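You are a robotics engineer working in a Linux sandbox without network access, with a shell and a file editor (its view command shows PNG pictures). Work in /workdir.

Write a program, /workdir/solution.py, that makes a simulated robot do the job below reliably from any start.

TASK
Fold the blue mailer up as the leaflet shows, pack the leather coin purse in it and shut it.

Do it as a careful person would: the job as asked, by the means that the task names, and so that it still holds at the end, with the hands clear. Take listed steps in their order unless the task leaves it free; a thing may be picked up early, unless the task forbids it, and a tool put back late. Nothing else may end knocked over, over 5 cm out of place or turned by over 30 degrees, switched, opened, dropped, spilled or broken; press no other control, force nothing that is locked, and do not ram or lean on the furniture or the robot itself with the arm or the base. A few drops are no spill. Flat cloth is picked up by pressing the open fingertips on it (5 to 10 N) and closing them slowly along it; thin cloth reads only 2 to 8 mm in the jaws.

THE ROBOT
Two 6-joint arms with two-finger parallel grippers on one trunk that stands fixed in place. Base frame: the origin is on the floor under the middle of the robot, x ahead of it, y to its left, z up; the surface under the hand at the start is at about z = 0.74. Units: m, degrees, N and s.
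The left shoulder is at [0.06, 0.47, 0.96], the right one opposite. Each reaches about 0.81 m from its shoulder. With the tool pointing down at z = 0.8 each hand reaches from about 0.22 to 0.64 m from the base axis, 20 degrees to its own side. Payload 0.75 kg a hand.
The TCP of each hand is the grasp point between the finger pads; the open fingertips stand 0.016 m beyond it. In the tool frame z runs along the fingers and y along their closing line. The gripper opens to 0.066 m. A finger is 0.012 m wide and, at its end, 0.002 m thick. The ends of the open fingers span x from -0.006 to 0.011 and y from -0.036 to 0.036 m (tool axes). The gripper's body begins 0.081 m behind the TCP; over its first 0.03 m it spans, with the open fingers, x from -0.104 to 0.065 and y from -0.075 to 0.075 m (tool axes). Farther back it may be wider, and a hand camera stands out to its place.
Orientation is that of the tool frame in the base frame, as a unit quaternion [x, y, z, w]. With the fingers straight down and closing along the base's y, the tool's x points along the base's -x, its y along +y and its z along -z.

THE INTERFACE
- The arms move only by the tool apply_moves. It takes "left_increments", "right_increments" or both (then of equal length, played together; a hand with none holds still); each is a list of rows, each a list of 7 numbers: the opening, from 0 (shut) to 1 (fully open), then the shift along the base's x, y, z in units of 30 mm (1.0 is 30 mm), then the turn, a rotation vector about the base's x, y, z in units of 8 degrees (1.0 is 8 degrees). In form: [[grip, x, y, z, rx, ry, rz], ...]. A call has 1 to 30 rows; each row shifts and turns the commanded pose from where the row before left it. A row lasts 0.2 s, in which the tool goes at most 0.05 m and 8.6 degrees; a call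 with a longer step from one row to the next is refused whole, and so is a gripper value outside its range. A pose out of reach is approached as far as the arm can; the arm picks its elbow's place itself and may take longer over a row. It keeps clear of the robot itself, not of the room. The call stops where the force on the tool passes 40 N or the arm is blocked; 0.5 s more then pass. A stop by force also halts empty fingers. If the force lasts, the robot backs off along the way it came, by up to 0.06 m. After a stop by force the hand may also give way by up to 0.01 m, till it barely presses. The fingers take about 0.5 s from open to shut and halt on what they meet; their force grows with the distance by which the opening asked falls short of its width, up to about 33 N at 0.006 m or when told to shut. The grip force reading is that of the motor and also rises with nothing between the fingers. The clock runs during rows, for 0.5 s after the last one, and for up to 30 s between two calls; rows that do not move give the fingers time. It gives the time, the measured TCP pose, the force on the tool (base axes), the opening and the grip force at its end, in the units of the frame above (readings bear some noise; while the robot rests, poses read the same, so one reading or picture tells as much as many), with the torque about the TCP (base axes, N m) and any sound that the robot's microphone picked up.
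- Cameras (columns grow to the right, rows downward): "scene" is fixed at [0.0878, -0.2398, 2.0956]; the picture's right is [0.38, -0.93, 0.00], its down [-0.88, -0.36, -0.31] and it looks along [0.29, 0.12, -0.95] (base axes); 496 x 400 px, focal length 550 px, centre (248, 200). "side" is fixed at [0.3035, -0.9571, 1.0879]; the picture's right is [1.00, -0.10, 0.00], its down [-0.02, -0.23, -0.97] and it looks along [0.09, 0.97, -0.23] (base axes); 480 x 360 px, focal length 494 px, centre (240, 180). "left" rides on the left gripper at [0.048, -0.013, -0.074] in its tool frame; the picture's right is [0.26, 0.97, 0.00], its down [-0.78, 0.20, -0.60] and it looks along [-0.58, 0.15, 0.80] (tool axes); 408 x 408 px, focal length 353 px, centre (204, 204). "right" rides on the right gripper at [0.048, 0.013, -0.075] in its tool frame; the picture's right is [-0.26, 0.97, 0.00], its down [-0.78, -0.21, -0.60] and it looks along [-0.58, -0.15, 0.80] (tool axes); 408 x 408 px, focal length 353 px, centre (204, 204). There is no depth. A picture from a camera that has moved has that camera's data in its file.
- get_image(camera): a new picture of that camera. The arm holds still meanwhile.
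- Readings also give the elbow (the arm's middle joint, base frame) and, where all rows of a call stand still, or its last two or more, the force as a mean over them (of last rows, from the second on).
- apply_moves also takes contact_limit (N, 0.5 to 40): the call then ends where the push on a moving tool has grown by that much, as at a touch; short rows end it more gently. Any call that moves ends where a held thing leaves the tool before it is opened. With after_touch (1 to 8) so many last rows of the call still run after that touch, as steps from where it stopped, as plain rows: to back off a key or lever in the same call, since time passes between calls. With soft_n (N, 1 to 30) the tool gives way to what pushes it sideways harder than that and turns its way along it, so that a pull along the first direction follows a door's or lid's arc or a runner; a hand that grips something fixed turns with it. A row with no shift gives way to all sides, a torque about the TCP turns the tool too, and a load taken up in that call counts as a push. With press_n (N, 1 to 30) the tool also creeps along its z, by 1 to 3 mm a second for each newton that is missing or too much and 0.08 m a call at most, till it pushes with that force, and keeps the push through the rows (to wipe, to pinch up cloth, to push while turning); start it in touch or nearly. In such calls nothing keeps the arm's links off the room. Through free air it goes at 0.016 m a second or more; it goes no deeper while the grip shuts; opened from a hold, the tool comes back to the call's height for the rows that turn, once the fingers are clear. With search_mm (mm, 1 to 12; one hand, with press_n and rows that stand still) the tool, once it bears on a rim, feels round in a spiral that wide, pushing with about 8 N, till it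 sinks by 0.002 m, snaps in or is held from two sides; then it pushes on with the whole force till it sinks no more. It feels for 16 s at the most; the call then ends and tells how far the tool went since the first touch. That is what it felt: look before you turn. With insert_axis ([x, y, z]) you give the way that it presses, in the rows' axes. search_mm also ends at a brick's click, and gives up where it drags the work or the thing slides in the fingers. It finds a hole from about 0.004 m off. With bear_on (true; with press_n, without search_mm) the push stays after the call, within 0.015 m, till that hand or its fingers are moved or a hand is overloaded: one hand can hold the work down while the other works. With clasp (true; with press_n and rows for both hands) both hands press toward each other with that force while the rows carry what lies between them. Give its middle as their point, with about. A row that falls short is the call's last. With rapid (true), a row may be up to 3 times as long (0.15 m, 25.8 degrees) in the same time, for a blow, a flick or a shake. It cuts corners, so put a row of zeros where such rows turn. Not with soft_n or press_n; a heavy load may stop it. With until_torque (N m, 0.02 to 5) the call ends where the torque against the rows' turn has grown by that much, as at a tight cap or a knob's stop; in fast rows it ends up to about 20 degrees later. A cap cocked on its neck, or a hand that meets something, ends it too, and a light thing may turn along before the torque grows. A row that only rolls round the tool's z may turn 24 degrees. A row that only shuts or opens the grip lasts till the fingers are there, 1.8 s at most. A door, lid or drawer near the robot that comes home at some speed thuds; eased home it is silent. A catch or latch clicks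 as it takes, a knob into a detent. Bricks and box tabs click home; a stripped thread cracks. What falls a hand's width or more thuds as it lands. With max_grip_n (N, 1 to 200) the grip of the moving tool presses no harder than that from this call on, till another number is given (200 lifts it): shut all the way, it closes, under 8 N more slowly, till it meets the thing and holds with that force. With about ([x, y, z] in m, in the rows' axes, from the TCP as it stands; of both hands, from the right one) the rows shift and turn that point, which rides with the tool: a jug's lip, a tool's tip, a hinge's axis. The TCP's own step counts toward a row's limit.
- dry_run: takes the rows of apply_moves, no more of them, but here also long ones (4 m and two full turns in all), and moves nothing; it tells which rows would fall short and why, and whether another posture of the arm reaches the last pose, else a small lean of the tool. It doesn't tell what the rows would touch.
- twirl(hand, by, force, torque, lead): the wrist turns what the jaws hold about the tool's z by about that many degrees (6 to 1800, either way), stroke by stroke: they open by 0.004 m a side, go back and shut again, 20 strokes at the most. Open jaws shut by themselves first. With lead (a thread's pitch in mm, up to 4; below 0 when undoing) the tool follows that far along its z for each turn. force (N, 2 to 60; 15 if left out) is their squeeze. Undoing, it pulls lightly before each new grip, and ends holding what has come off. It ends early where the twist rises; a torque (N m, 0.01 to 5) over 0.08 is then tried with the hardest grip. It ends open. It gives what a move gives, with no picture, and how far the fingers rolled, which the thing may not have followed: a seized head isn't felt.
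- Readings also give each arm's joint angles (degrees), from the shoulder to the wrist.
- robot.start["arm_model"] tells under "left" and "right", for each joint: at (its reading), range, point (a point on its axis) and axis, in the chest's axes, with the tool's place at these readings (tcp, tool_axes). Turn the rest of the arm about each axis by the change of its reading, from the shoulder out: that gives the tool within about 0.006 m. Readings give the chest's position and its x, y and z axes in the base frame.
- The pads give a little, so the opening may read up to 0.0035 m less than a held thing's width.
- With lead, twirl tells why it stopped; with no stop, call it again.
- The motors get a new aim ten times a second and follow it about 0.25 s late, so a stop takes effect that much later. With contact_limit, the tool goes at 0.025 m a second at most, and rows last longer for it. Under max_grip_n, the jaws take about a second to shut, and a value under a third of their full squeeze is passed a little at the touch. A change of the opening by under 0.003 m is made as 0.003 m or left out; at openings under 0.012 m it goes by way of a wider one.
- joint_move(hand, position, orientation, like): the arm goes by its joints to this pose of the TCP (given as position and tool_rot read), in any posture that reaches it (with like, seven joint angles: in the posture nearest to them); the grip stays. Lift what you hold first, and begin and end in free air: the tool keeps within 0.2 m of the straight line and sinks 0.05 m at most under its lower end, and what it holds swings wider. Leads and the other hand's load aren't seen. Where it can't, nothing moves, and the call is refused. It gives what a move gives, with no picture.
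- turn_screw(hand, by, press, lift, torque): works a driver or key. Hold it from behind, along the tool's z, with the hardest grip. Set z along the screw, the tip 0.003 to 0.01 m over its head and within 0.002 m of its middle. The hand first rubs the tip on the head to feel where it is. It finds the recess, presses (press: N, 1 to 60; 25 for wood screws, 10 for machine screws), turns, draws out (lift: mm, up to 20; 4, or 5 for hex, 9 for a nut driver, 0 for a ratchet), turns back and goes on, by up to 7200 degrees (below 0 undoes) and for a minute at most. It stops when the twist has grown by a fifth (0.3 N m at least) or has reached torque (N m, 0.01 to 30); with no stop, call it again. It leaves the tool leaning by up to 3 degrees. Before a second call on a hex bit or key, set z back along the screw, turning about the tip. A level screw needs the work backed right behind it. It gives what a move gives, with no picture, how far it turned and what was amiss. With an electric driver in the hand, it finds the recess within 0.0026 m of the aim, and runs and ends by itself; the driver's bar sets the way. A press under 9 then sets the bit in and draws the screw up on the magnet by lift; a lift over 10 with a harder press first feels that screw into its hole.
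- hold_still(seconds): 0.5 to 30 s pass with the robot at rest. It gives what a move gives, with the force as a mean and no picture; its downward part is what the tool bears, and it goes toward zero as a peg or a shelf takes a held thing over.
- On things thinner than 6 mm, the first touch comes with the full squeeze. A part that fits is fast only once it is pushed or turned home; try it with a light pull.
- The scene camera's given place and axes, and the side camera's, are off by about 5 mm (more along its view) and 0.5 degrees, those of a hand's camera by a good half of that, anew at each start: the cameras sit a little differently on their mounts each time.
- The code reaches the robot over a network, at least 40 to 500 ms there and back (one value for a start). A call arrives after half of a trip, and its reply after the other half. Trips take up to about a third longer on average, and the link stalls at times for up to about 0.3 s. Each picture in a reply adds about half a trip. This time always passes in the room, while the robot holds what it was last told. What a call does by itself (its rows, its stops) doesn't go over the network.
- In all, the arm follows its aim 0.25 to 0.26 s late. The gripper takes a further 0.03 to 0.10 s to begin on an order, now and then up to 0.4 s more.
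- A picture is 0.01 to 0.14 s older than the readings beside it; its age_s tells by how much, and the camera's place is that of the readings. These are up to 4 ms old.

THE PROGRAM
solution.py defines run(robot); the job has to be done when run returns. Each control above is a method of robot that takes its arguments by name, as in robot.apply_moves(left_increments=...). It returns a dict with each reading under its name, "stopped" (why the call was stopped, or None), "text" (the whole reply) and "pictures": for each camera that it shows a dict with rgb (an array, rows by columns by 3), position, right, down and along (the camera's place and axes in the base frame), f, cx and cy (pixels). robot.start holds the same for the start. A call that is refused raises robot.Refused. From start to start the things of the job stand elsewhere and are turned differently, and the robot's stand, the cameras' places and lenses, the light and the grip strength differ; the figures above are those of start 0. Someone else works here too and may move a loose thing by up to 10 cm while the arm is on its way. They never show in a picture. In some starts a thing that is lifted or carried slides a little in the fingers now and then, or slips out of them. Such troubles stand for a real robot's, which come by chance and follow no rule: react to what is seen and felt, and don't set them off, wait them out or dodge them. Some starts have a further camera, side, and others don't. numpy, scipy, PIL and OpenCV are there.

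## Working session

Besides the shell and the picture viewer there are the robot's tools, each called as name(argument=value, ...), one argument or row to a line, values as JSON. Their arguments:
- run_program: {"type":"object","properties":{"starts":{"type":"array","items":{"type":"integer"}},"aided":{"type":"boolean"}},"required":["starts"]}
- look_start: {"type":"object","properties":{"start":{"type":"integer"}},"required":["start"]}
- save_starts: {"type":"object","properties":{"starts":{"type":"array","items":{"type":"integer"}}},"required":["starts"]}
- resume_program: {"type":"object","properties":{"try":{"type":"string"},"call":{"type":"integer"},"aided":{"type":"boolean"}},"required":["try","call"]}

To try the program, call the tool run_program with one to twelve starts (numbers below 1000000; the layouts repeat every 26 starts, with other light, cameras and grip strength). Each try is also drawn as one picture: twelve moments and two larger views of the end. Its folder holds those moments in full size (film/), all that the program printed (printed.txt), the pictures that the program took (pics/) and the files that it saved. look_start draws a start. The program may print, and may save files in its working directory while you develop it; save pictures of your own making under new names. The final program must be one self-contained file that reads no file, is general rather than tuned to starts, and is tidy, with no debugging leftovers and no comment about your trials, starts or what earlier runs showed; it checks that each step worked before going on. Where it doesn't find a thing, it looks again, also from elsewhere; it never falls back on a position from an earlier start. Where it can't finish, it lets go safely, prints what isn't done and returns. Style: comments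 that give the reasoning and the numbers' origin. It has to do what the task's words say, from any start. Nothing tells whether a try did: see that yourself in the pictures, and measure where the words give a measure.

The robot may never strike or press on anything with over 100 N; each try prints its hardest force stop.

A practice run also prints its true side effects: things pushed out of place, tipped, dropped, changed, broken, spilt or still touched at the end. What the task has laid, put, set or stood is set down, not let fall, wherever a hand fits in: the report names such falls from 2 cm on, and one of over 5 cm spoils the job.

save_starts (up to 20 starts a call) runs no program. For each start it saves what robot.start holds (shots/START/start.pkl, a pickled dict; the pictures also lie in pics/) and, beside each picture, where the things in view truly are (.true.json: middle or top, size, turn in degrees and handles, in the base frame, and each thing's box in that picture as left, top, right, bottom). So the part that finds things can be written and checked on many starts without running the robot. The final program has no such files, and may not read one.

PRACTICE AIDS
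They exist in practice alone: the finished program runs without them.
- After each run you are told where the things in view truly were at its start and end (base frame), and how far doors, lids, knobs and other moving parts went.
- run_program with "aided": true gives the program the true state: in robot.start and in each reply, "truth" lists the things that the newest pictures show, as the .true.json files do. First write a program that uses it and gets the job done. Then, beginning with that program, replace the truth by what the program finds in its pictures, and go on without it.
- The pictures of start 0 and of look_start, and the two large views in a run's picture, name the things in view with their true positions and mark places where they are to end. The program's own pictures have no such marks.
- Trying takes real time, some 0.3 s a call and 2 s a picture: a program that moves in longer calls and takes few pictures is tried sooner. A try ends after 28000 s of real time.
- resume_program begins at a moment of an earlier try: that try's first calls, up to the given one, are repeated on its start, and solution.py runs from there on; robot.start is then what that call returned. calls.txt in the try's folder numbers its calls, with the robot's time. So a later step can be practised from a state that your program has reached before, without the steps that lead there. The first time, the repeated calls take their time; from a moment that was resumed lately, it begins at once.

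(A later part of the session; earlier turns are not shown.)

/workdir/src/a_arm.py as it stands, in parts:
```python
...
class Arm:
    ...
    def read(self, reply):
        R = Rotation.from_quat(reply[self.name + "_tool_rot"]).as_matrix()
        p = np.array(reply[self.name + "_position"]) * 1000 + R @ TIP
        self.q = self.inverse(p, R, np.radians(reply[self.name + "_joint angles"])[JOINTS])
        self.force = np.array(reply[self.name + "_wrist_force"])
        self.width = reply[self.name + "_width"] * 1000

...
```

```bash
cd /workdir && sed -n 341,660p src/e_steps.py; cat src/z_main.py
```

```text
        self.hold("right", 115, 5, 44)
        self.fold("left", "front", "front", (-30, -98.6), (-1, 0), 15, 140, 9, gap=0, dwell=20, load=4, late_roll=15)
        self.rise("right", (0, 0, 20))

    # -------- ears and side walls
    def ear(self, hand, wall, top=150):
        """One finger sweeps the ear round, low down, so that the wall hardly leans. From square on the
        other finger backs the wall up and the jaws squeeze the ear towards it."""
        m, rig, s, panel = self.m, self.rig, SIDE[hand], f"{hand} {wall} ear"
        behind = 1 if wall == "back" else -1
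        B = m.frame()[0]
        def stop(angle, off=0.0):
            radius, z, lean = (np.interp(angle, (70, 150), ends) for ends in ((27, 20), (10, 24), (50, 62)))
            folds = {panel: angle, wall: np.interp(angle, (60, 95), (m.fold[wall], min(90, m.fold[wall] + 5)))}
            pad = m.at(s * (84.2 + radius), behind * (50.2 + z), -1 - off, panel, folds) + 3 * s * sind(min(angle, 90)) * B[:, 0]
            gap = 44 if angle < 88 else max(12, 2.2 + radius * sind(angle) + np.interp(angle, (112, 135), (8, 0)))
            return pad + behind * gap / 2 * B[:, 1], self.tilt(hand, lean), gap
        rest = m.fold[panel]
        first, R, gap = stop(rest, 18 * cosd(min(rest, 60)))
        self.loose |= {panel, wall}
        self.go(**{hand: (first - 25 * R[:, 2], R, gap)})
        rig.move(step=8, **{hand: [(first,)] + [stop(a) for a in np.arange(rest, 86, 10)]})
        self.note("swept", hand)
        rig.move(step=8, wait=1, **{hand: [stop(a) for a in (90, 90, 105, 120, 135, top)]})
        self.note("squeezed", hand)
        rig.robot.hold_still(seconds=10)
        self.note("squeezed", hand)
        rig.move(**{hand: [stop(a) for a in (135, 120, 105, 90, 87)] + [stop(85, 12)]})
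        p, R = self.arm[hand].goal()
        rig.move(**{hand: [(p - 30 * R[:, 2],)]})
        m.fold[panel] = 90

    def ears(self, hand):
        self.hold_front(OTHER[hand])
        for wall in ("front", "back"):
            if self.m.fold[f"{hand} {wall} ear"] < 76:
                self.ear(hand, wall)
                self.look()
        self.unpinch(OTHER[hand])

    def finger(self, hand, which, u, z, lean, gap):
        """The pose that has the outer (1) or inner (-1) fingertip at (u, z), with the jaws across the side wall."""
        half = which * gap / 2
        return self.at(hand, u - half * cosd(lean), -18, z + half * sind(lean)), self.tilt(hand, lean, 0, -78), gap, np.zeros(3)

    def raise_side(self, hand):
        """Peel a side flap off the table and push it upright against the ears."""
        rig, s, tip = self.rig, SIDE[hand], partial(self.finger, hand, 1, lean=20, gap=50)
        outer, top, inner = (f"{hand} {name}" for name in ("outer", "top", "inner"))
        self.hold_front(OTHER[hand])
        self.loose |= {outer, top, inner}
        if self.m.at(s * 185.5, -18, -1, inner)[2] < TABLE + 25:
            for angle, release in ((22, True), (16, False)):
                self.peel(hand, outer, inner, (s * 185.5, -18), (-s, 0), (0, 1), 0, angle, {top: 22, inner: 22}, release)
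        else:
            self.go(**{hand: tip(200, 40)})
            rig.move(step=8, **{hand: [tip(195, 8), tip(174, 14), tip(162, 31)]})
        rig.move(step=8, wait=10, **{hand: [tip(145, 46), tip(122, 58), tip(95, 63), tip(72, 62)]})
        self.note("up", hand)
        rig.move(**{hand: [tip(120, 70), tip(160, 115)]})
        self.m.fold.update({outer: rest_angle(90), top: rest_angle(35)})
        self.unpinch(OTHER[hand])

    def roll_side(self, hand):
        """The inner finger rolls the inner wall over the ears while the outer one backs the wall up."""
        rig, tip = self.rig, partial(self.finger, hand, -1)
        def straddle(u, z, outer_z):
            return tip(u, z, np.degrees(np.arctan2(z - outer_z, 87 - u)), np.hypot(z - outer_z, 87 - u))
        self.loose |= {f"{hand} {name}" for name in ("outer", "top", "inner")}
        if self.m.fold[hand + " inner"] < 30:
            way = [tip(152, 100, 18, 56), tip(152, 64, 18, 56), tip(100, 66, 24, 50)]
        else:
            # A wall that has sprung open again is curled and low, so the outer finger has to come in lower.
            way = [tip(84, 88, 27, OPEN), tip(69, 58, 27, OPEN), tip(54, 61, 28, 62)]
        self.go(**{hand: way[0]})
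        rig.move(step=10, **{hand: [*way[1:], straddle(48, 61, 39)]})
        self.note("over", hand)
        for part in (((47, 50, 35),), ((49, 40, 30), (54, 30, 25)), ((61, 24, 23),)):
            rig.move(step=5, **{hand: [straddle(*p) for p in part]})
            self.note("down", hand)

    def on_side(self, hand, u, z, gap, down=0):
        return self.at(hand, u, -14, z), self.tilt(hand, 0, 0, -90), gap, -down * UP

    def draw_tab(self, hand):
        """Pinch the rolled wall low down, which brings the tab over its slot, then let a light grip
        slide down the wall to draw the tab in."""
        rig, stop = self.rig, partial(self.on_side, hand)
        rig.move(step=5, **{hand: [stop(77, 15, 21)]})
        self.note("low", hand)
        rig.move(wait=3, **{hand: [stop(83, 15, 0)]})
        # The wall is 1 mm thicker than it reads in a full squeeze; asked for 1.5 mm less, the jaws press with 8 N.
        light = self.arm[hand].width - 0.5
        rig.move(wait=7, **{hand: [stop(83, 15, light)]})
        self.note("light", hand)
        rig.move(step=3, wait=2, **{hand: [stop(83, 6, light, 14)]})
        self.note("slid", hand)
        rig.move(wait=2, **{hand: [stop(83, 8, light), stop(83, 8, 22)]})
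        rig.move(**{hand: [stop(83, 70, 22)]})
        self.m.fold.update({f"{hand} {name}": 90 for name in ("outer", "top", "inner")})

    def press_side(self, hand, force):
        stop = partial(self.on_side, hand)
        self.go(**{hand: stop(83, 66, 3)})
        self.rig.move(step=3, wait=3, **{hand: [stop(83, 50, 3), stop(83, 49, 3, force)]})
        self.note("pressed", hand)
        self.rig.move(**{hand: [stop(83, 75, 3)]})

    def side_wall(self, hand):
        """Roll a side wall and press its top till the tab has clicked home. Till one side is locked the back
        wall leans outward and lifts its ears into the way, so the other hand holds it upright."""
        other, outer, clicks = OTHER[hand], hand + " outer", self.rig.clicks
        (self.hold_front if self.m.firm else self.hold_back)(other)
        try:
            if self.m.fold[outer] < 82:
                self.roll_side(hand)
                self.draw_tab(hand)
                if self.rig.clicks == clicks:
                    self.look()
            for force in (18, 26):
                if self.m.fold[outer] >= 82:
                    self.press_side(hand, force)
                if self.rig.clicks > clicks:
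                    break
        finally:
            self.clicked[hand] |= self.rig.clicks > clicks
        self.unpinch(other, depth=55 if self.m.firm else 85)
        self.loose |= {outer} if self.m.firm else {outer, "back", "lid"}
        self.look()
        if self.clicked[hand] and self.m.fold[outer] >= 82:
            self.m.firm = self.m.firm | {hinge for hinge in self.m.fold if hinge.startswith(hand) and "wing" not in hinge}
            if other + " outer" in self.m.firm:
                self.m.firm |= {"front", "back"}
            self.m.fold.update(dict.fromkeys(self.m.firm, 90.0))

    # -------- the lid
    def bend_by_tuck(self, gap, bent, rest):
        """Take the tuck flap by its end, hold the lid and the flap at the angles bent, and let go at rest."""
        self.hold_front("left")
        def stop(lid, tuck):
            folds = {"lid": lid, "tuck": tuck}
            frame = self.m.frame("tuck", folds)[0]
            return self.m.at(54, 222, 0, "tuck", folds), axes(frame @ (-cosd(15), -sind(15), 0), frame[:, 1])
        start = self.m.fold["lid"], self.m.fold["tuck"]
        self.pinch("right", *stop(*start), gap, 50)
        self.rig.move(step=10, right=[stop(*angles) for angles in np.linspace(start, bent, 19)[1:]])
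        self.rig.robot.hold_still(seconds=15)
        self.note("bent", "right")
        self.rig.move(step=10, right=[stop(*angles) for angles in np.linspace(bent, rest, 9)])
        self.unpinch("right", 20)
        self.m.fold["lid"], self.m.fold["tuck"] = rest
        self.unpinch("left")

    def crease_tuck(self):
        try:
            self.bend_by_tuck(36, (0, 130), (0, 70))
        finally:
            self.loose |= {"lid", "tuck"}

    def open_lid(self):
        tuck = self.m.fold["tuck"]
        try:
            self.bend_by_tuck(22, (-62, tuck), (-30, tuck))
        finally:
            self.loose |= {"lid"}

    def wing(self, hand):
        """As with an ear, one finger sweeps the wing round, and the jaws then squeeze it towards the lid."""
        self.hold_front(OTHER[hand])
        m, rig, s, panel = self.m, self.rig, SIDE[hand], hand + " wing"
        def stop(angle, off=0.0, gap=None):
            radius = np.interp(angle, (70, 115, 160), (30, 27, 42))
            v, lean = (np.interp(angle, (70, 150), ends) for ends in ((142, 156), (62, 72)))
            # The lid is soft: it gives way by up to 15 degrees while the wing is pushed.
            folds = {panel: angle, "lid": m.fold["lid"] + np.interp(angle, (0, 15, 60, 95, 120), (0, 15, 14, 5, 2))}
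            frame = m.frame("lid", folds)[0]
            pad = m.at(s * (77.1 + radius), v, -1, panel, folds) + 3 * s * sind(min(angle, 90)) * frame[:, 0] + off * frame[:, 2]
            gap = gap or (44 if angle < 88 else max(12, 2.2 + radius * sind(angle) + np.interp(angle, (112, 135), (8, 0))))
            return pad - gap / 2 * frame[:, 2], axes(frame @ (-s * sind(lean), -cosd(lean), 0), s * frame[:, 0]), gap
        rest = m.fold[panel]
        first, R, gap = stop(rest, -18 - 0.8 * np.interp(rest, (0, 15, 60), (0, 15, 0)))
        self.loose |= {panel, "lid"}
        self.go(**{hand: (first - 25 * R[:, 2], R, gap)})
        rig.move(step=8, **{hand: [(first,)] + [stop(a) for a in np.arange(rest, 46, 10)]})
        self.note("half", hand)
        rig.move(step=8, **{hand: [stop(a) for a in np.arange(55, 86, 10)]})
        self.note("swept", hand)
        rig.move(step=8, wait=1, **{hand: [stop(a) for a in (90, 90, 105, 120, 135, 150, 160)]})
        self.note("squeezed", hand)
        rig.robot.hold_still(seconds=12)
        # A pad that draws back over the wing would drag it open like a pawl, so it first lifts clear.
        rig.move(step=5, wait=2, **{hand: [stop(160, off, off + 16 + off / 4) for off in (10, 20, 30, 40)]})
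        self.note("lifted", hand)
        p, R = self.arm[hand].goal()
        rig.move(**{hand: [(p - 75 * R[:, 2],)]})
        m.fold[panel] = 93
        self.unpinch(OTHER[hand])

    def hold_rim(self, force=16):
        R = self.tilt("left", 29)
        self.go(left=(self.at("left", 88, -28, 68), R, 0))
        self.rig.move(step=4, left=[(self.at("left", 88, -28, 49),)])
        self.rig.move(left=[(self.at("left", 88, -28, 49), R, 0, -force * UP)])
        self.held_by("left")

    def shut(self):
        """Push the lid over, bend the tuck flap in between the fingers, lead it behind the front wall, press."""
        for hand in HANDS:
            if self.m.fold["lid"] < 25 and self.m.fold[hand + " wing"] < 82:
                self.wing(hand)
                self.look()
        self.hold_rim()
        self.loose |= {"lid", "tuck"}
        m, rig = self.m, self.rig
        B = m.frame()[0]
        def jaws(rear, roll, gap, push):
            tip = turn(np.radians(roll) * B[:, 0])
            return rear + tip @ (4 * UP - gap / 2 * B[:, 1]), tip @ self.tilt("right", 58), gap, B @ push
        def on_lid(lid, gap, off=0.0, down=0.0):
            """The rear fingertip lies on the lid, 22 mm behind the tuck's crease."""
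            slope = max(lid, 0)
            return jaws(m.at(25, 198.4, -1 - off, "lid", {"lid": lid}) + 22 * B @ (0, sind(slope), -cosd(slope)), 0, gap, (0, 0, -down))
        def on_corner(lid, tuck, reach=21):
            """The front fingertip lies on the tuck flap, the rear one on the lid. The flap takes 5 N."""
            folds, roll = {"lid": lid, "tuck": tuck}, np.interp(tuck, (65, 112), (0, 15))
            front, across, normal = m.at(25, 198.4 + reach, -1, "tuck", folds), B @ (0, cosd(roll), sind(roll)), m.frame("lid", folds)[0][:, 2]
            gap = (m.at(25, 198.4, -1, "lid", folds) - front) @ normal / (across @ normal)
            return jaws(front + gap * across, roll, gap, (0, roll / 4, -roll / 8))
        rest = min(m.fold["lid"], 55)
        first = on_lid(rest, 62, 8 + max(0, m.fold["lid"] - 55))
        self.go(right=(first[0] - 45 * first[1][:, 2], *first[1:3]))
        rig.move(right=[first])
        rig.move(step=8, right=[on_lid(a, 62) for a in np.arange(rest, max(rest + 1, 52), 4)])
        self.note("pushed", "right")
        # A wing that stands out comes down on the side wall with the lid at 31 degrees, 25 mm short of here.
        if np.linalg.norm(self.arm["right"].pose()[0] - self.arm["right"].goal()[0]) > 12:
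            self.loose |= {"left wing", "right wing"}
            raise Failed("a wing catches on the side wall")
        if rest < 40:
            # A lid that still springs hard would wedge its corner deep into the jaws, so it is first
            # creased: down to 80 degrees, where the flap hangs just clear of the front wall, and back.
            rig.move(step=8, right=[on_lid(a, 62) for a in range(56, 83, 4)])
            rig.robot.hold_still(seconds=6)
            self.note("creased", "right")
            rig.move(step=8, wait=20, right=[on_lid(a, 62) for a in range(76, 51, -4)])
            self.note("back", "right")
        rig.move(step=8, wait=2, right=[on_corner(55, a) for a in (65, 65, 80, 95, 108, 118)])
        self.note("cornered", "right")
        rig.move(step=4, right=[on_corner(a, 118) for a in (59, 62, 65, 68)])
        self.note("entering", "right")
        rig.move(step=4, right=[on_corner(*stop) for stop in ((71, 115, 20), (74, 112, 18), (77, 108, 15), (80, 104, 12))])
        self.note("entered", "right")
        rig.move(step=5, right=[on_lid(81, 36), on_lid(82, 45), on_lid(85, 50), on_lid(90, 50)])
        self.note("down", "right")
        rig.move(wait=5, right=[on_lid(90, 50, 0, 12)])
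        self.note("pressed", "right")
        rig.move(step=5, wait=2, right=[on_lid(90, 50, 30)])
        self.note("off", "right")
        self.m.fold.update(lid=90, tuck=90)
        self.rise("left", (10, 0, 25))

    # -------- the order of the work
    def steps(self):
        """(what it achieves, whether that is so, how to do it, where the mailer has to lie for it)."""
        def folded(least, *hinges):
            return lambda: all(self.m.fold[hinge] >= least for hinge in hinges)
        def raised(hand):
            return lambda: self.m.at(SIDE[hand] * 185.5, 0, 0, hand + " inner")[2] > TABLE + 62
        def locked(hand):
            return lambda: hand + " outer" in self.m.firm
        near, middle, front, far = self.places
        return [
            ("the purse out of the way", lambda: self.find_purse()[1] < -300, self.park_purse, None),
            ("the lid off the table", lambda: self.m.fold["back"] + self.m.fold["lid"] > 20, self.lift_lid, near),
            ("the back wall up", folded(72, "back"), self.back_wall, middle),
            ("the front wall creased", folded(9, "front"), self.crease_front, front),
            ("the front wall half up", folded(28, "front"), self.lift_front, front),
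            ("the front wall up", folded(72, "front"), self.front_wall, front),
            *[(f"the {h} ears in", folded(76, h + " front ear", h + " back ear"), partial(self.ears, h), far) for h in HANDS],
            *[(f"the {h} wall up", raised(h), partial(self.raise_side, h), far) for h in HANDS],
            *[(f"the {h} wall rolled and locked", locked(h), partial(self.side_wall, h), far) for h in HANDS],
            ("the tuck flap folded", folded(58, "tuck"), self.crease_tuck, far),
            *[(f"the {h} wing folded", folded(85, h + " wing"), partial(self.wing, h), far) for h in HANDS[::-1]],
            ("the lid wide open", lambda: self.m.fold["back"] + self.m.fold["lid"] < 68, self.open_lid, far),
            ("the purse packed", self.packed, self.pack, far),
            ("the lid shut", folded(85, "lid"), self.shut, far),
        ]

    def prepare(self):
        self.survey()
        # The table is known to reach as near as the blank lay. The flat blank has to be near for the left
        # hand to get behind its wing, short of the leaflet; the box farther off, clear of the robot's plate.
        edge = self.m.cloud()[:, 0].min()
        def leaflet(y, width):
            return self.leaflet[np.abs(self.leaflet[:, 1] - y) < width, 0].min(initial=np.inf)
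        x = max(min(320, leaflet(40, 75) - 253), edge + 35)
        y = 40 + max(0, x - 330)
        self.places = (x, y), (max(x, 285), y), (max(410, edge + 85), 0), (max(min(400, leaflet(0, 240) - 145), edge + 85), 0)
        self.clicked = dict.fromkeys(HANDS, False)
        self.look()

    def achieve(self, name, done, action, place):
        """Work at a step till a fresh look shows that it is done."""
        for attempt in range(ATTEMPTS + 1):
            try:
                if attempt:
                    self.look()
                if done():
                    return
                if attempt < ATTEMPTS:
                    if place:
                        self.bring(*place)
                    action()
            except (Failed, self.rig.robot.Refused) as mishap:
                print(f"While getting {name}: {mishap}")
                self.note("MISHAP %s" % mishap)
                self.back_off()
                self.loose |= {"front", "back", "lid"} - self.m.firm
        raise Failed(f"{ATTEMPTS} attempts did not get {name}")


def run(robot):
    job, undone = Job(robot), ["the mailer found, folded, packed and shut"]
    try:
        job.prepare()
        steps = job.steps()
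        for k, step in enumerate(steps):
            undone = [name for name, *_ in steps[k:]]
            job.achieve(*step)
        print("The mailer is folded, packed and shut.")
    except Exception as mishap:
        # Whatever the reason, the hands must not be left holding or pressing anything.
        print(f"Stopped: {mishap}. Not done: {'; '.join(undone)}.")
        job.back_off()
```

```bash
cd /workdir && grep -h -E '^[0-9]+ (light|slid) ' runs/069_start*/out.txt | grep -v 'slid . at \[-*1[0-9][0-9]' | cut -c1-130 | head -70; sed -n '/===== 9 /,/===== 10/p' runs/069_start15/out.txt | head -3; grep -n -A3 -E '^(343|344|345)[: ]' runs/069_start15/calls.txt | cut -c1-600 | head -30
```

```text
75 slid l at [ 37.4 228.    0.7] err [ 2.   4.1 -0.3] F [-18.  -1.  15.] w0.0 g26  | 321 35 -86.8 
75 slid r at [ 34.6 -87.4   2.4] err [-2.1 -2.   1.4] F [ 5. 10.  4.] w0.0 g25  | 321 35 -86.8 
344 light l at [-82.6 -14.1  16. ] err [ 0.4 -0.1  1. ] F [15.  7. -1.] w6.8 g33 LI=110 LT=70 | 409 -7 -86.8 
345 slid l at [-82.6 -13.4  15.7] err [0.4 0.6 9.7] F [ 3.  0. 32.] w6.8 g33  | 409 -7 -86.8 
373 light l at [-81.8 -14.2  15.7] err [ 1.2 -0.2  0.7] F [16. 10. -8.] w6.8 g33 LI=111 | 394 -15 -85.3 
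374 slid l at [-81.8 -13.7  15.6] err [1.2 0.3 9.6] F [-8. -7. 30.] w6.8 g33 LO=90 | 394 -15 -85.3 
402 light l at [-82.2 -14.8  15.4] err [ 0.8 -0.8  0.4] F [14.  7. -7.] w6.8 g33 back=88 LI=110 LO=90 lid=-8 | 389 -20 -83.6 1
403 slid l at [-82.1 -14.4  15.5] err [ 0.9 -0.4  9.5] F [-10.  -7.  31.] w6.8 g33 RW=0 | 389 -20 -83.8 1
444 light l at [-80.8 -14.7  16. ] err [ 2.2 -0.7  1. ] F [13. 10. -7.] w7.1 g20 LI=110 | 399 -4 -88.5 
445 slid l at [-80.6 -14.3  15. ] err [ 2.4 -0.3  9. ] F [-0. -3. 29.] w7.1 g21 LI=101 LT=79 | 399 -4 -88.6 
477 light r at [ 83.2 -13.4  20.5] err [0.2 0.6 5.5] F [-8.  5. -7.] w6.8 g28 RI=109 RT=72 | 399 -1 -88.1 
478 slid r at [ 83.1 -13.   19.3] err [ 0.1  1.  13.3] F [ 7. -9. 29.] w6.8 g28 RI=101 RT=79 | 399 -2 -88.0 
77 slid l at [-73.8  94.5   1.6] err [-3.1 -0.9  0.6] F [-20. -15.  22.] w0.0 g26  | 312 54 -88.5 
77 slid r at [236.9  80.6   2.6] err [8.3 5.  1.6] F [-4.  3.  6.] w0.0 g25  | 312 54 -88.5 
128 slid r at [204.7  80.    2.4] err [-0.7  0.2  1.4] F [  3. -13.  18.] w0.0 g25  | 409 4 -90.0 
321 light l at [-79.9 -13.7  17.1] err [3.1 0.3 2.1] F [17. 11. -4.] w7.6 g6 back=85 LI=110 LT=70 lid=-4 | 409 -6 -89.3 
322 slid l at [-81.3 -16.9   1.5] err [ 1.7 -2.9 -4.5] F [ 3. -0. 14.] w7.8 g6 front=88 LI=94 LT=86 | 408 -5 -89.9 
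352 light r at [ 81.3 -13.3  19.5] err [-1.7  0.7  4.5] F [ 0. -0.  0.] w6.9 g19 RI=108 RT=72 | 411 -3 -88.6 
353 slid r at [ 80.8 -12.6  16.7] err [-2.2  1.4 10.7] F [ 0. -1. 27.] w7.1 g19 RI=95 RT=85 | 411 -3 -88.6 
80 slid l at [-43.  -65.    2.1] err [-0.4 -1.4  1.1] F [-1. 11.  2.] w0.0 g21  | 326 51 -92.8 
80 slid r at [223.6 105.1   2.2] err [3.5 7.5 1.2] F [-11.   1.   5.] w0.0 g21  | 326 51 -92.8 
348 light l at [-80.  -14.5  16.3] err [ 3.  -0.5  1.3] F [13.  9. -6.] w7.7 g4 LI=109 LT=71 | 398 -8 -90.8 
349 slid l at [-81.2 -16.    2.1] err [ 1.8 -2.  -3.9] F [ 7.  4. 15.] w7.7 g7 front=88 LI=93 LT=88 | 398 -7 -91.2 
378 light r at [ 79.7 -16.   17.8] err [-3.3 -2.   2.8] F [-8.  2. -5.] w6.8 g22 RI=108 RT=72 | 393 -6 -89.1 
379 slid r at [ 79.5 -15.8  16.7] err [-3.5 -1.8 10.7] F [-3. -1. 29.] w7.0 g23 RI=101 RT=80 | 393 -5 -89.0 
83 slid r at [ 36.3 251.8   0.5] err [ 0.4 -2.4 -0.5] F [ 19. -13.  16.] w0.0 g25  | 296 48 -94.4 
326 light l at [-80.3 -13.4  18.9] err [2.7 0.6 3.9] F [11.  7. -7.] w6.9 g24 LI=108 LT=72 | 401 -7 -89.5 
327 slid l at [-80.2 -13.1  17. ] err [ 2.8  0.9 11. ] F [ 3.  2. 29.] w7.0 g25 front=87 LI=95 LT=86 | 401 -6 -89.5 
355 light r at [ 81.  -13.6  18.3] err [-2.   0.4  3.3] F [-11.   7.  -5.] w6.9 g24 RI=108 RT=72 | 401 -8 -87.5 
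356 slid r at [ 80.7 -13.6  16.7] err [-2.3  0.4 10.7] F [ 5. -7. 28.] w7.0 g25 RI=96 RT=84 | 401 -8 -87.5 
80 slid l at [-26.7 -75.6   2.2] err [ 1.3 -1.4  1.2] F [ 1. 11.  2.] w0.0 g26  | 327 55 -92.3 
80 slid r at [265.   36.2   2.2] err [2.3 2.9 1.2] F [-13.  -0.   4.] w0.0 g22  | 327 55 -92.3 
332 light l at [-79.9 -14.9  17.7] err [ 3.1 -0.9  2.7] F [12.  7. -4.] w7.0 g20 LI=108 LT=72 | 409 -11 -89.3 
333 slid l at [-80.  -14.4  14.6] err [ 3.  -0.4  8.6] F [ 2.  0. 25.] w7.0 g21 LI=95 LO=90 LT=86 | 409 -11 -89.5 
362 light r at [ 79.9 -18.4  13.3] err [-3.1 -4.4 -1.7] F [-14.   9.  -8.] w6.7 g33 RI=110 RT=70 | 408 0 -89.1 
363 slid r at [ 80.2 -19.9   2.1] err [-2.8 -5.9 -3.9] F [-7.  1. 17.] w7.8 g10 RI=95 RT=86 | 407 -1 -89.1 
63 slid l at [-81.9  44.6   1.4] err [2.2 3.5 0.4] F [-9. -5. 14.] w0.0 g21  | 344 42 -78.6 
63 slid r at [ 101.  -155.2    0.1] err [ 2.5 -2.6 -0.9] F [ 2. 16.  1.] w0.0 g22  | 344 42 -78.6 
315 light l at [-80.6 -14.6  17.8] err [ 2.4 -0.6  2.8] F [6. 4. 2.] w7.4 g7 LI=109 LT=71 | 411 -8 -88.5 
316 slid l at [-82.6 -16.    1.3] err [ 0.4 -2.  -4.7] F [-1. -1. 12.] w7.4 g10 front=88 LI=94 LT=87 | 410 -6 -89.0 
344 light r at [ 82.1 -13.1  16.2] err [-0.9  0.9  1.2] F [-2.  2.  2.] w7.4 g8 RI=109 RT=71 | 408 -7 -86.0 
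345 slid r at [ 82.3 -13.6   4. ] err [-0.8  0.4 -2. ] F [-8.  7. 14.] w7.4 g10 RI=95 RT=85 | 408 -7 -86.0 
83 slid r at [  8.5 207.3   1.1] err [2.  3.5 0.1] F [24. -7. 16.] w0.0 g26  | 321 41 -91.7 
326 light l at [-81.2 -14.5  18.3] err [ 1.8 -0.5  3.3] F [11.  6. -5.] w7.0 g20 LI=107 LT=73 | 396 -7 -88.2 
327 slid l at [-81.3 -13.8  17. ] err [ 1.7  0.2 11. ] F [-0. -2. 30.] w7.0 g21 front=87 LI=95 LT=85 | 396 -7 -88.4 
356 light r at [ 80.6 -16.2  16.8] err [-2.4 -2.2  1.8] F [-12.   7.  -5.] w6.7 g26 RI=108 RT=72 | 392 -1 -88.0 
357 slid r at [ 80.4 -16.2  16.7] err [-2.7 -2.2 10.7] F [ 6. -6. 32.] w7.0 g27 RI=106 RT=75 | 392 -0 -87.6 
82 slid l at [  49.8 -110.7    3.4] err [-1.  -1.6  2.4] F [-6.  9.  4.] w0.0 g23  | 333 59 -97.3 
82 slid r at [272.7 116.3   1.9] err [4.  4.9 0.9] F [-6. -2.  5.] w0.0 g23  | 333 59 -97.3 
334 light l at [-79.9 -14.1  20. ] err [ 3.1 -0.1  5. ] F [ 9.  5. -6.] w7.2 g16 LI=107 LT=73 | 404 -11 -88.8 
335 slid l at [-80.2 -13.6  13.9] err [2.8 0.4 7.9] F [ 3.  0. 24.] w7.4 g17 LI=93 LT=88 | 404 -10 -88.9 
364 light r at [ 78.3 -16.4  18.4] err [-4.7 -2.4  3.4] F [-10.   4.  -6.] w7.2 g9 RI=109 RT=71 | 401 -3 -87.3 
365 slid r at [ 78.4 -17.2   3.4] err [-4.6 -3.1 -2.6] F [-11.   4.  15.] w7.7 g10 RI=95 RT=85 | 401 -3 -87.4 
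77 slid l at [-64.7  24.6   1.9] err [1.1 2.1 0.9] F [-9. -8. 17.] w0.0 g25  | 311 57 -92.6 
128 slid r at [200.9  97.1   2.1] err [-0.2  0.8  1.1] F [  5. -15.  18.] w0.0 g26  | 406 4 -90.5 
320 light l at [-79.7 -14.   15.8] err [3.3 0.  0.8] F [14. 10. -7.] w6.7 g33 LI=110 LT=70 | 409 -0 -91.6 
321 slid l at [-81.8 -14.9   2.2] err [ 1.2 -0.9 -3.8] F [11.  7. 14.] w7.6 g9 front=88 LI=95 LT=86 | 407 2 -92.3 
349 light r at [ 81.6 -11.8  15.4] err [-1.4  2.2  0.4] F [-12.  10.  -6.] w7.6 g6 RI=110 RT=70 | 409 -0 -86.8 
350 slid r at [ 81.6 -12.9   3.9] err [-1.4  1.1 -2.1] F [-11.   7.  13.] w7.6 g9 RI=96 RT=84 | 409 -0 -86.9 
277 ===== 9 the right wall up t=644
281 hold l at [-28.4 -49.8  29.3] err [2.6 1.4 0.3] F [ 6.  4. 10.] w1.9 g33 front=88 | 414 0 -88.8 
283 look [-1.  -1.5 -0.1]  |  1.5s
343:343 780.3 s apply_moves
344:344 782.7 s apply_moves
345:345 784.5 s apply_moves
346-346 786.2 s apply_moves
347-347 787.7 s apply_moves
348-348 792.2 s apply_moves
```

```bash
cd /workdir; cat src/dev.py src/dev2.py
```

```text
# ---------------- development only
import pickle, os, sys
np.set_printoptions(suppress=True, linewidth=200, precision=1)
RESUME = None
def short(n):
    n = n.replace('blue mailer ', '').replace('lid wing', 'wing').replace('wall top', 'top').replace(' wall', '').replace(' flap', '')
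    return {'blue mailer': 'base', 'leather coin purse': 'purse'}.get(n, n)
def load_log(name):
    L = []
    with open(f'/workdir/runs/{name}/log.pkl', 'rb') as f:
        while True:
            try: L.append(pickle.load(f))
            except EOFError: return L
def key(r): return str(r["left_joint angles"] + r["right_joint angles"] if "left_joint angles" in r else [np.round(p["position"], 4).tolist() for p in r["pictures"].values()])
class Spy:
    def __init__(s, robot):
        s.robot = robot; s.start = robot.start; s.Refused = robot.Refused; s.n = 0; s.ex = None; s.truth = {}; s.fresh = []
        s.out = open('out.txt', 'w'); s.f = open('log.pkl', 'wb'); s.state = None; s.last = robot.start
        if robot.start.get('time_s', 9) > 1:      # resumed: find the saved state of that moment
            import glob
            for name in sorted(glob.glob('/workdir/runs/*/state*.key'))[::-1]:
                if open(name).read() == key(robot.start): break
            else: name = f'/workdir/runs/{RESUME[0]}/state{RESUME[1]}.key'
            s.state = pickle.load(open(name[:-3] + 'pkl', 'rb')); s.n = int(re.search(r'state(\d+)', name)[1]); s.say('resumed', name)
            s.start = s.state['start']; s.truth = s.state['truth']
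        pickle.dump(s.start, s.f); s.see(robot.start)
    def see(s, r):
        for t in r.get('truth', []): s.truth[short(t['name'])] = t
        if 'truth' in r: s.fresh = [short(t['name']) for t in r['truth']]
    def __getattr__(s, name):
        def f(**kw):
            try: r = getattr(s.robot, name)(**kw)
            except s.robot.Refused as e: r = dict(refused=str(e))
            s.n += 1
            if 'rig' in s.__dict__: r['arms'] = {h: (a.aim.copy(), a.way.copy(), a.push.copy(), a.lead()) for h, a in s.rig.arm.items()}
            pickle.dump((s.n, name, kw, r), s.f); s.f.flush()
            if 'refused' in r: s.say('REFUSED', name, r['refused'][:200]); raise s.robot.Refused(r['refused'])
            s.see(r); s.last = r
            if name != 'get_image':
                ex = [l for l in r['text'].split('\n') if l and not l.startswith(('left_', 'right_', 'time_s', 'chest', 'stops so far', 'every row')) and 'joints allow a turn' not in l]
                if ex and ex != s.ex: s.say('TEXT', str(ex)[:200])
                s.ex = ex
            return r
        return f
    def say(s, *a): print(s.n, *a, file=s.out, flush=True)
    def angles(s):
        ab = lambda n: ''.join(w[0] for w in n.split()).upper() if ' ' in n else n
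        return ' '.join(f"{ab(n)}={t['now']:.0f}{'' if n in s.fresh else '?'}" for n, t in sorted(s.truth.items()) if 'now' in t and s.changed(n, t['now']))
    def changed(s, n, a):
        shown = s.__dict__.setdefault('shown', {})
        if abs(shown.get(n, 0) - a) >= 1.5: shown[n] = a; return True
    def mailer(s, old=None):
        b = s.truth['base']; m = Mailer(b['centre'][0] * 1000, b['centre'][1] * 1000, b['yaw'])
        if old and 'base' not in s.fresh: m.x, m.y, m.yaw = old.x, old.y, old.yaw
        for n in m.fold:
            if n in s.truth: m.fold[n] = s.truth[n]['now']
        N = [n for n in m.fold if n in s.fresh]
        def chain(n): return [] if n == 'base' else chain(PANELS[n][0]) + [n]
        H = sorted({a for n in N for a in chain(n) if a not in s.fresh})
        x0 = np.array([m.x, m.y, m.yaw] + [m.fold[n] for n in H], float)
        def res(x):
            m.x, m.y, m.yaw = x[:3]; m.fold.update(zip(H, x[3:])); r = list(0.03 * (x - x0))
            for n in N:
                u, v = PANELS[n][1]; v = v or {'front ear': -74.9, 'back ear': 74.9, 'wing': 148.5}.get(n.split(' ', 1)[-1], 0)
                r += list(m.at(u, v, 0, n) - np.array(s.truth[n]['pivot']) * 1000)
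                if 'inner' in n: r += list(m.at(np.sign(u) * 163, 0, 0, n) - np.array(s.truth[n]['centre']) * 1000)
            return np.array(r)
        if len(N) >= 4 and not b.get('tilt', 0) > 3:
            x = x0.copy()
            for _ in range(6):
                r = res(x); x = x - np.linalg.lstsq(np.array([(res(x + e * .01) - r) / .01 for e in np.eye(len(x))]).T, r, rcond=None)[0]
            res(x)
            for n in H:
                if n in s.truth: s.truth[n] = dict(s.truth[n], now=m.fold[n])
        return m
RESCUE = True
class X(Job):
    """job with logging; the truth only checks (and, with RESCUE, repairs) what the pictures gave"""
    def __init__(s, robot):
        s.sp = Spy(robot); Job.__init__(s, s.sp); s.sp.rig = s.rig; s.tm = None; s.aided = 'truth' in robot.start; s.lf = open('looks.pkl', 'wb'); s.k = 0
        if s.sp.state:
            st = s.sp.state
            for h in HANDS: s.arm[h].__dict__.update(st['arm'][h])
            s.__dict__.update(st['job']); s.m = Mailer(0, 0, 0); s.m.__dict__.update(st['m']); s.rig.clicks = st['clicks']
    def true(s):
        s.raw = s.sp.mailer(s.__dict__.get('raw')); t = s.raw.copy()
        if 'gauge' not in s.__dict__: s.gauge = (s.m.yaw - t.yaw, np.array([t.x, t.y, 0]), np.array([s.m.x, s.m.y, 0])); s.sp.say('gauge', s.gauge[0], s.gauge[2] - s.gauge[1])
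        t.x, t.y, _ = turn(UP * np.radians(s.gauge[0])) @ (np.array([t.x, t.y, 0]) - s.gauge[1]) + s.gauge[2]; t.yaw += s.gauge[0]
        return t
    def view(s, c):
        v = Job.view(s, c); v.cam = c; v.n = s.sp.n; v.place0 = v.place.copy(); return v
    def update(s, views):
        import time
        before, loose, t = s.m.copy(), sorted(s.loose), time.process_time()
        if s.aided: s.tm = s.true()
        pickle.dump(dict(views=[(v.cam, v.n, v.place0) for v in views], before=before.__dict__, loose=loose, truth=s.tm and s.tm.__dict__, fresh=s.sp.fresh, holder=s.holder), s.lf); s.lf.flush()
        d = Job.update(s, views); m, tm = s.m, s.tm
        ab = lambda n: ''.join(w[0] for w in n.split()).upper() if ' ' in n else n
        if not s.aided:
            s.sp.say('look %.0f %.0f %.1f' % (m.x, m.y, m.yaw), ' '.join(f'{ab(n)}={a:.0f}' for n, a in m.fold.items() if abs(a) > 2.5)); return d
        e = np.array([m.x - tm.x, m.y - tm.y, m.yaw - tm.yaw]); bad = {n: m.fold[n] - tm.fold[n] for n in m.fold if abs(m.fold[n] - tm.fold[n]) > 3 and n not in m.firm and n.split()[-1] not in ('top', 'inner')}
        s.sp.say('look', e, ' '.join(f'{ab(n)}{a:+.0f}' for n, a in bad.items()), '|', s.sp.angles(), '%.1fs' % (time.process_time() - t))
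        if RESCUE and (np.hypot(*e[:2]) > 8 or max(map(abs, bad.values()), default=0) > 8):
            s.sp.say('RESCUE'); m.fold.update({n: tm.fold[n] for n in bad})
            if np.hypot(*e[:2]) > 8: m.x, m.y, m.yaw = tm.x, tm.y, tm.yaw
        return d
    def save(s):
        job = {k: v for k, v in s.__dict__.items() if k in ('loose', 'purse', 'leaflet', 'holder', 'scene_correction', 'places', 'clicked', 'k', 'gauge')}
        pickle.dump(dict(start=s.sp.start, truth=s.sp.truth, arm={h: s.arm[h].__dict__ for h in HANDS}, m=s.m.__dict__, job=job, clicks=s.rig.clicks), open(f'state{s.sp.n}.pkl', 'wb'))
        open(f'state{s.sp.n}.key', 'w').write(key(s.sp.last))
    def note(s, tag, h=None):
        txt = ''
        if h:
            a = s.arm[h]; B = s.m.frame()[0]
            txt = f"{h[0]} at {B.T @ (a.pose()[0] - s.m.at(0, 0, -1))} err {B.T @ (a.pose()[0] - a.goal()[0])} F {np.round(B.T @ a.force)} w{a.width:.1f} g{s.rig.reply[h + '_grasp_force']:.0f}"
        if s.aided and h and 'gauge' in s.__dict__:
            m = s.true(); txt += ' ' + s.sp.angles() + ' | %.0f %.0f %.1f ' % (m.x, m.y, m.yaw) + str(s.sp.truth['base'].get('tilt') or '')
        s.sp.say(tag, txt)

UNTIL = 99; FROM = None
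def run(robot):
    j = X(robot)
    try:
        if not j.sp.state:
            j.prepare()
            j.sp.say('places', np.round(j.places).ravel(), *[np.r_[np.degrees(a.offset), a.mount[:3]] for a in j.arm.values()])
        steps = j.steps()
        if FROM is not None and j.sp.state: j.k = FROM
        while j.k < min(UNTIL, len(steps)):
            j.save(); j.sp.say('=====', j.k, steps[j.k][0], 't=%.0f' % j.rig.reply.get('time_s', 0))
            j.achieve(*steps[j.k]); j.k += 1
        j.save(); j.sp.say('===== END', 't=%.0f' % j.rig.reply.get('time_s', 0))
    except (Failed, robot.Refused) as e:
        j.sp.say('FAILED', e); j.rig.picture('scene')
    except Exception:
        import traceback; j.sp.say(traceback.format_exc())
```

```bash
cd /workdir && cat > gr.py <<'E'
import pickle,sys,glob,re
def load(name):
    L=[]
    with open(name,'rb') as f:
        while True:
            try: L.append(pickle.load(f))
            except EOFError: return L
for d in sorted(sum([glob.glob('runs/'+a) for a in sys.argv[1:]],[])):
    try: txt=open(d+'/out.txt').read()
    except: continue
    ns=[(int(m[1]),m[2]) for m in re.finditer(r'^(\d+) light (.)',txt,re.M)]
    if not ns: continue
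    L={e[0]:e for e in load(d+'/log.pkl')[1:]}
    for n,h in ns:
        h={'l':'left','r':'right'}[h]
        s=d[5:]+' '+h[0]
        for k in range(n-2,n+3):
            _,name,kw,r=L[k]
            rows=kw.get(h+'_increments')
            s+=' | %d: ask %.1f x%d w%.1f g%.0f t%.1f'%(k,rows[-1][0]*66,len(rows),r[h+'_width']*1000,r[h+'_grasp_force'],r['time_s']-L[k-1][3].get('time_s',0))
        print(s)
E
python3 gr.py '069_*'
```

```text
069_start15 l | 342: ask 21.0 x2 w20.1 g1 t1.2 | 343: ask 0.0 x4 w6.8 g33 t1.5 | 344: ask 6.3 x8 w6.8 g33 t2.4 | 345: ask 6.3 x5 w6.8 g33 t1.8 | 346: ask 22.0 x4 w22.0 g1 t1.7
069_start15 l | 371: ask 21.0 x2 w21.1 g1 t1.7 | 372: ask 0.0 x4 w6.8 g33 t1.6 | 373: ask 6.3 x8 w6.8 g33 t2.3 | 374: ask 6.3 x5 w6.8 g33 t1.8 | 375: ask 22.0 x4 w22.0 g0 t1.8
069_start15 l | 400: ask 21.0 x2 w20.8 g0 t1.1 | 401: ask 0.0 x4 w6.8 g33 t1.6 | 402: ask 6.3 x8 w6.8 g33 t2.3 | 403: ask 6.3 x5 w6.8 g33 t1.8 | 404: ask 22.0 x4 w22.0 g0 t1.5
069_start15 l | 442: ask 21.0 x2 w20.1 g0 t1.1 | 443: ask 0.0 x4 w7.1 g21 t1.6 | 444: ask 6.6 x8 w7.1 g20 t2.4 | 445: ask 6.6 x5 w7.1 g21 t1.7 | 446: ask 22.0 x4 w22.0 g0 t1.8
069_start15 r | 475: ask 21.0 x2 w19.5 g1 t1.1 | 476: ask 0.0 x4 w6.8 g28 t1.6 | 477: ask 6.3 x8 w6.8 g28 t2.3 | 478: ask 6.3 x5 w6.8 g28 t1.8 | 479: ask 22.0 x4 w22.0 g0 t1.7
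069_start16 l | 319: ask 21.0 x1 w20.9 g2 t1.0 | 320: ask 0.0 x4 w6.7 g33 t1.5 | 321: ask 6.2 x8 w7.6 g6 t2.2 | 322: ask 6.2 x5 w7.8 g6 t1.6 | 323: ask 22.0 x4 w21.6 g0 t1.7
069_start16 r | 350: ask 21.0 x2 w20.0 g4 t1.0 | 351: ask 0.0 x4 w6.9 g19 t1.5 | 352: ask 6.4 x8 w6.9 g19 t2.6 | 353: ask 6.4 x5 w7.1 g19 t1.6 | 354: ask 22.0 x4 w22.1 g0 t1.7
069_start19 l | 346: ask 21.0 x2 w21.3 g0 t1.9 | 347: ask 0.0 x4 w6.8 g27 t1.8 | 348: ask 6.3 x8 w7.7 g4 t2.5 | 349: ask 6.3 x5 w7.7 g7 t2.0 | 350: ask 22.0 x4 w21.8 g0 t1.9
069_start19 r | 376: ask 21.0 x2 w20.5 g3 t1.4 | 377: ask 0.0 x4 w6.8 g23 t1.7 | 378: ask 6.3 x8 w6.8 g22 t2.5 | 379: ask 6.3 x5 w7.0 g23 t2.0 | 380: ask 22.0 x4 w22.0 g0 t2.0
069_start2 l | 324: ask 21.0 x2 w19.5 g2 t1.2 | 325: ask 0.0 x4 w6.9 g24 t1.7 | 326: ask 6.4 x8 w6.9 g24 t2.4 | 327: ask 6.4 x5 w7.0 g25 t1.8 | 328: ask 22.0 x4 w22.0 g0 t1.8
069_start2 r | 353: ask 21.0 x2 w19.7 g1 t1.3 | 354: ask 0.0 x4 w6.9 g25 t1.7 | 355: ask 6.4 x8 w6.9 g24 t2.4 | 356: ask 6.4 x5 w7.0 g25 t1.8 | 357: ask 22.0 x4 w22.0 g0 t1.8
069_start22 l | 330: ask 21.0 x2 w19.6 g2 t1.0 | 331: ask 0.0 x4 w7.0 g20 t1.4 | 332: ask 6.5 x8 w7.0 g20 t2.2 | 333: ask 6.5 x5 w7.0 g21 t1.7 | 334: ask 22.0 x4 w22.2 g0 t1.6
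069_start22 r | 360: ask 21.0 x2 w21.8 g0 t1.6 | 361: ask 0.0 x4 w6.7 g34 t1.4 | 362: ask 6.2 x8 w6.7 g33 t2.2 | 363: ask 6.2 x5 w7.8 g10 t2.2 | 364: ask 22.0 x4 w21.5 g0 t1.4
069_start23 l | 313: ask 21.0 x2 w21.1 g1 t1.0 | 314: ask 0.0 x4 w6.6 g28 t1.4 | 315: ask 6.1 x8 w7.4 g7 t3.0 | 316: ask 6.1 x5 w7.4 g10 t2.1 | 317: ask 22.0 x4 w21.5 g0 t1.6
069_start23 r | 342: ask 21.0 x2 w22.2 g1 t1.5 | 343: ask 0.0 x4 w6.6 g28 t1.4 | 344: ask 6.1 x8 w7.4 g8 t3.1 | 345: ask 6.1 x5 w7.4 g10 t1.6 | 346: ask 22.0 x4 w22.2 g0 t1.6
069_start24 l | 324: ask 21.0 x2 w19.4 g2 t1.2 | 325: ask 0.0 x4 w7.0 g21 t1.7 | 326: ask 6.5 x8 w7.0 g20 t2.4 | 327: ask 6.5 x5 w7.0 g21 t1.8 | 328: ask 22.0 x4 w22.1 g0 t1.8
069_start24 r | 354: ask 21.0 x1 w20.3 g4 t1.0 | 355: ask 0.0 x4 w6.7 g26 t1.7 | 356: ask 6.2 x8 w6.7 g26 t2.4 | 357: ask 6.2 x5 w7.0 g27 t1.8 | 358: ask 22.0 x4 w21.9 g0 t1.7
069_start25 l | 332: ask 21.0 x2 w19.9 g3 t1.0 | 333: ask 0.0 x4 w7.2 g16 t1.4 | 334: ask 6.7 x8 w7.2 g16 t2.3 | 335: ask 6.7 x5 w7.4 g17 t1.6 | 336: ask 22.0 x4 w22.1 g0 t1.7
069_start25 r | 362: ask 21.0 x1 w19.9 g2 t0.8 | 363: ask 0.0 x4 w6.7 g29 t1.4 | 364: ask 6.2 x8 w7.2 g9 t2.2 | 365: ask 6.2 x5 w7.7 g10 t1.7 | 366: ask 22.0 x4 w22.6 g1 t1.6
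069_start4 l | 318: ask 21.0 x2 w22.4 g1 t1.2 | 319: ask 0.0 x4 w6.7 g33 t1.5 | 320: ask 6.2 x8 w6.7 g33 t2.2 | 321: ask 6.2 x5 w7.6 g9 t2.1 | 322: ask 22.0 x4 w21.6 g0 t1.7
069_start4 r | 347: ask 21.0 x2 w21.1 g1 t1.6 | 348: ask 0.0 x4 w6.7 g33 t1.4 | 349: ask 6.2 x8 w7.6 g6 t2.2 | 350: ask 6.2 x5 w7.6 g9 t1.7 | 351: ask 22.0 x4 w22.4 g0 t1.6
```

```bash
cd /workdir && python3 gr.py '065_*' '066_*' '067_*' '068_*' '064_*' 2>&1 | cut -d'|' -f1,3,4,5 | head -60
```

```text
066_start4 l | 346: ask 0.0 x4 w6.7 g33 t1.4 | 347: ask 6.2 x5 w7.6 g5 t1.6 | 348: ask 6.2 x5 w7.6 g9 t1.6 
066_start4 r | 402: ask 0.0 x4 w6.7 g33 t1.4 | 403: ask 6.2 x5 w6.7 g33 t1.6 | 404: ask 6.2 x5 w7.8 g9 t2.2 
```

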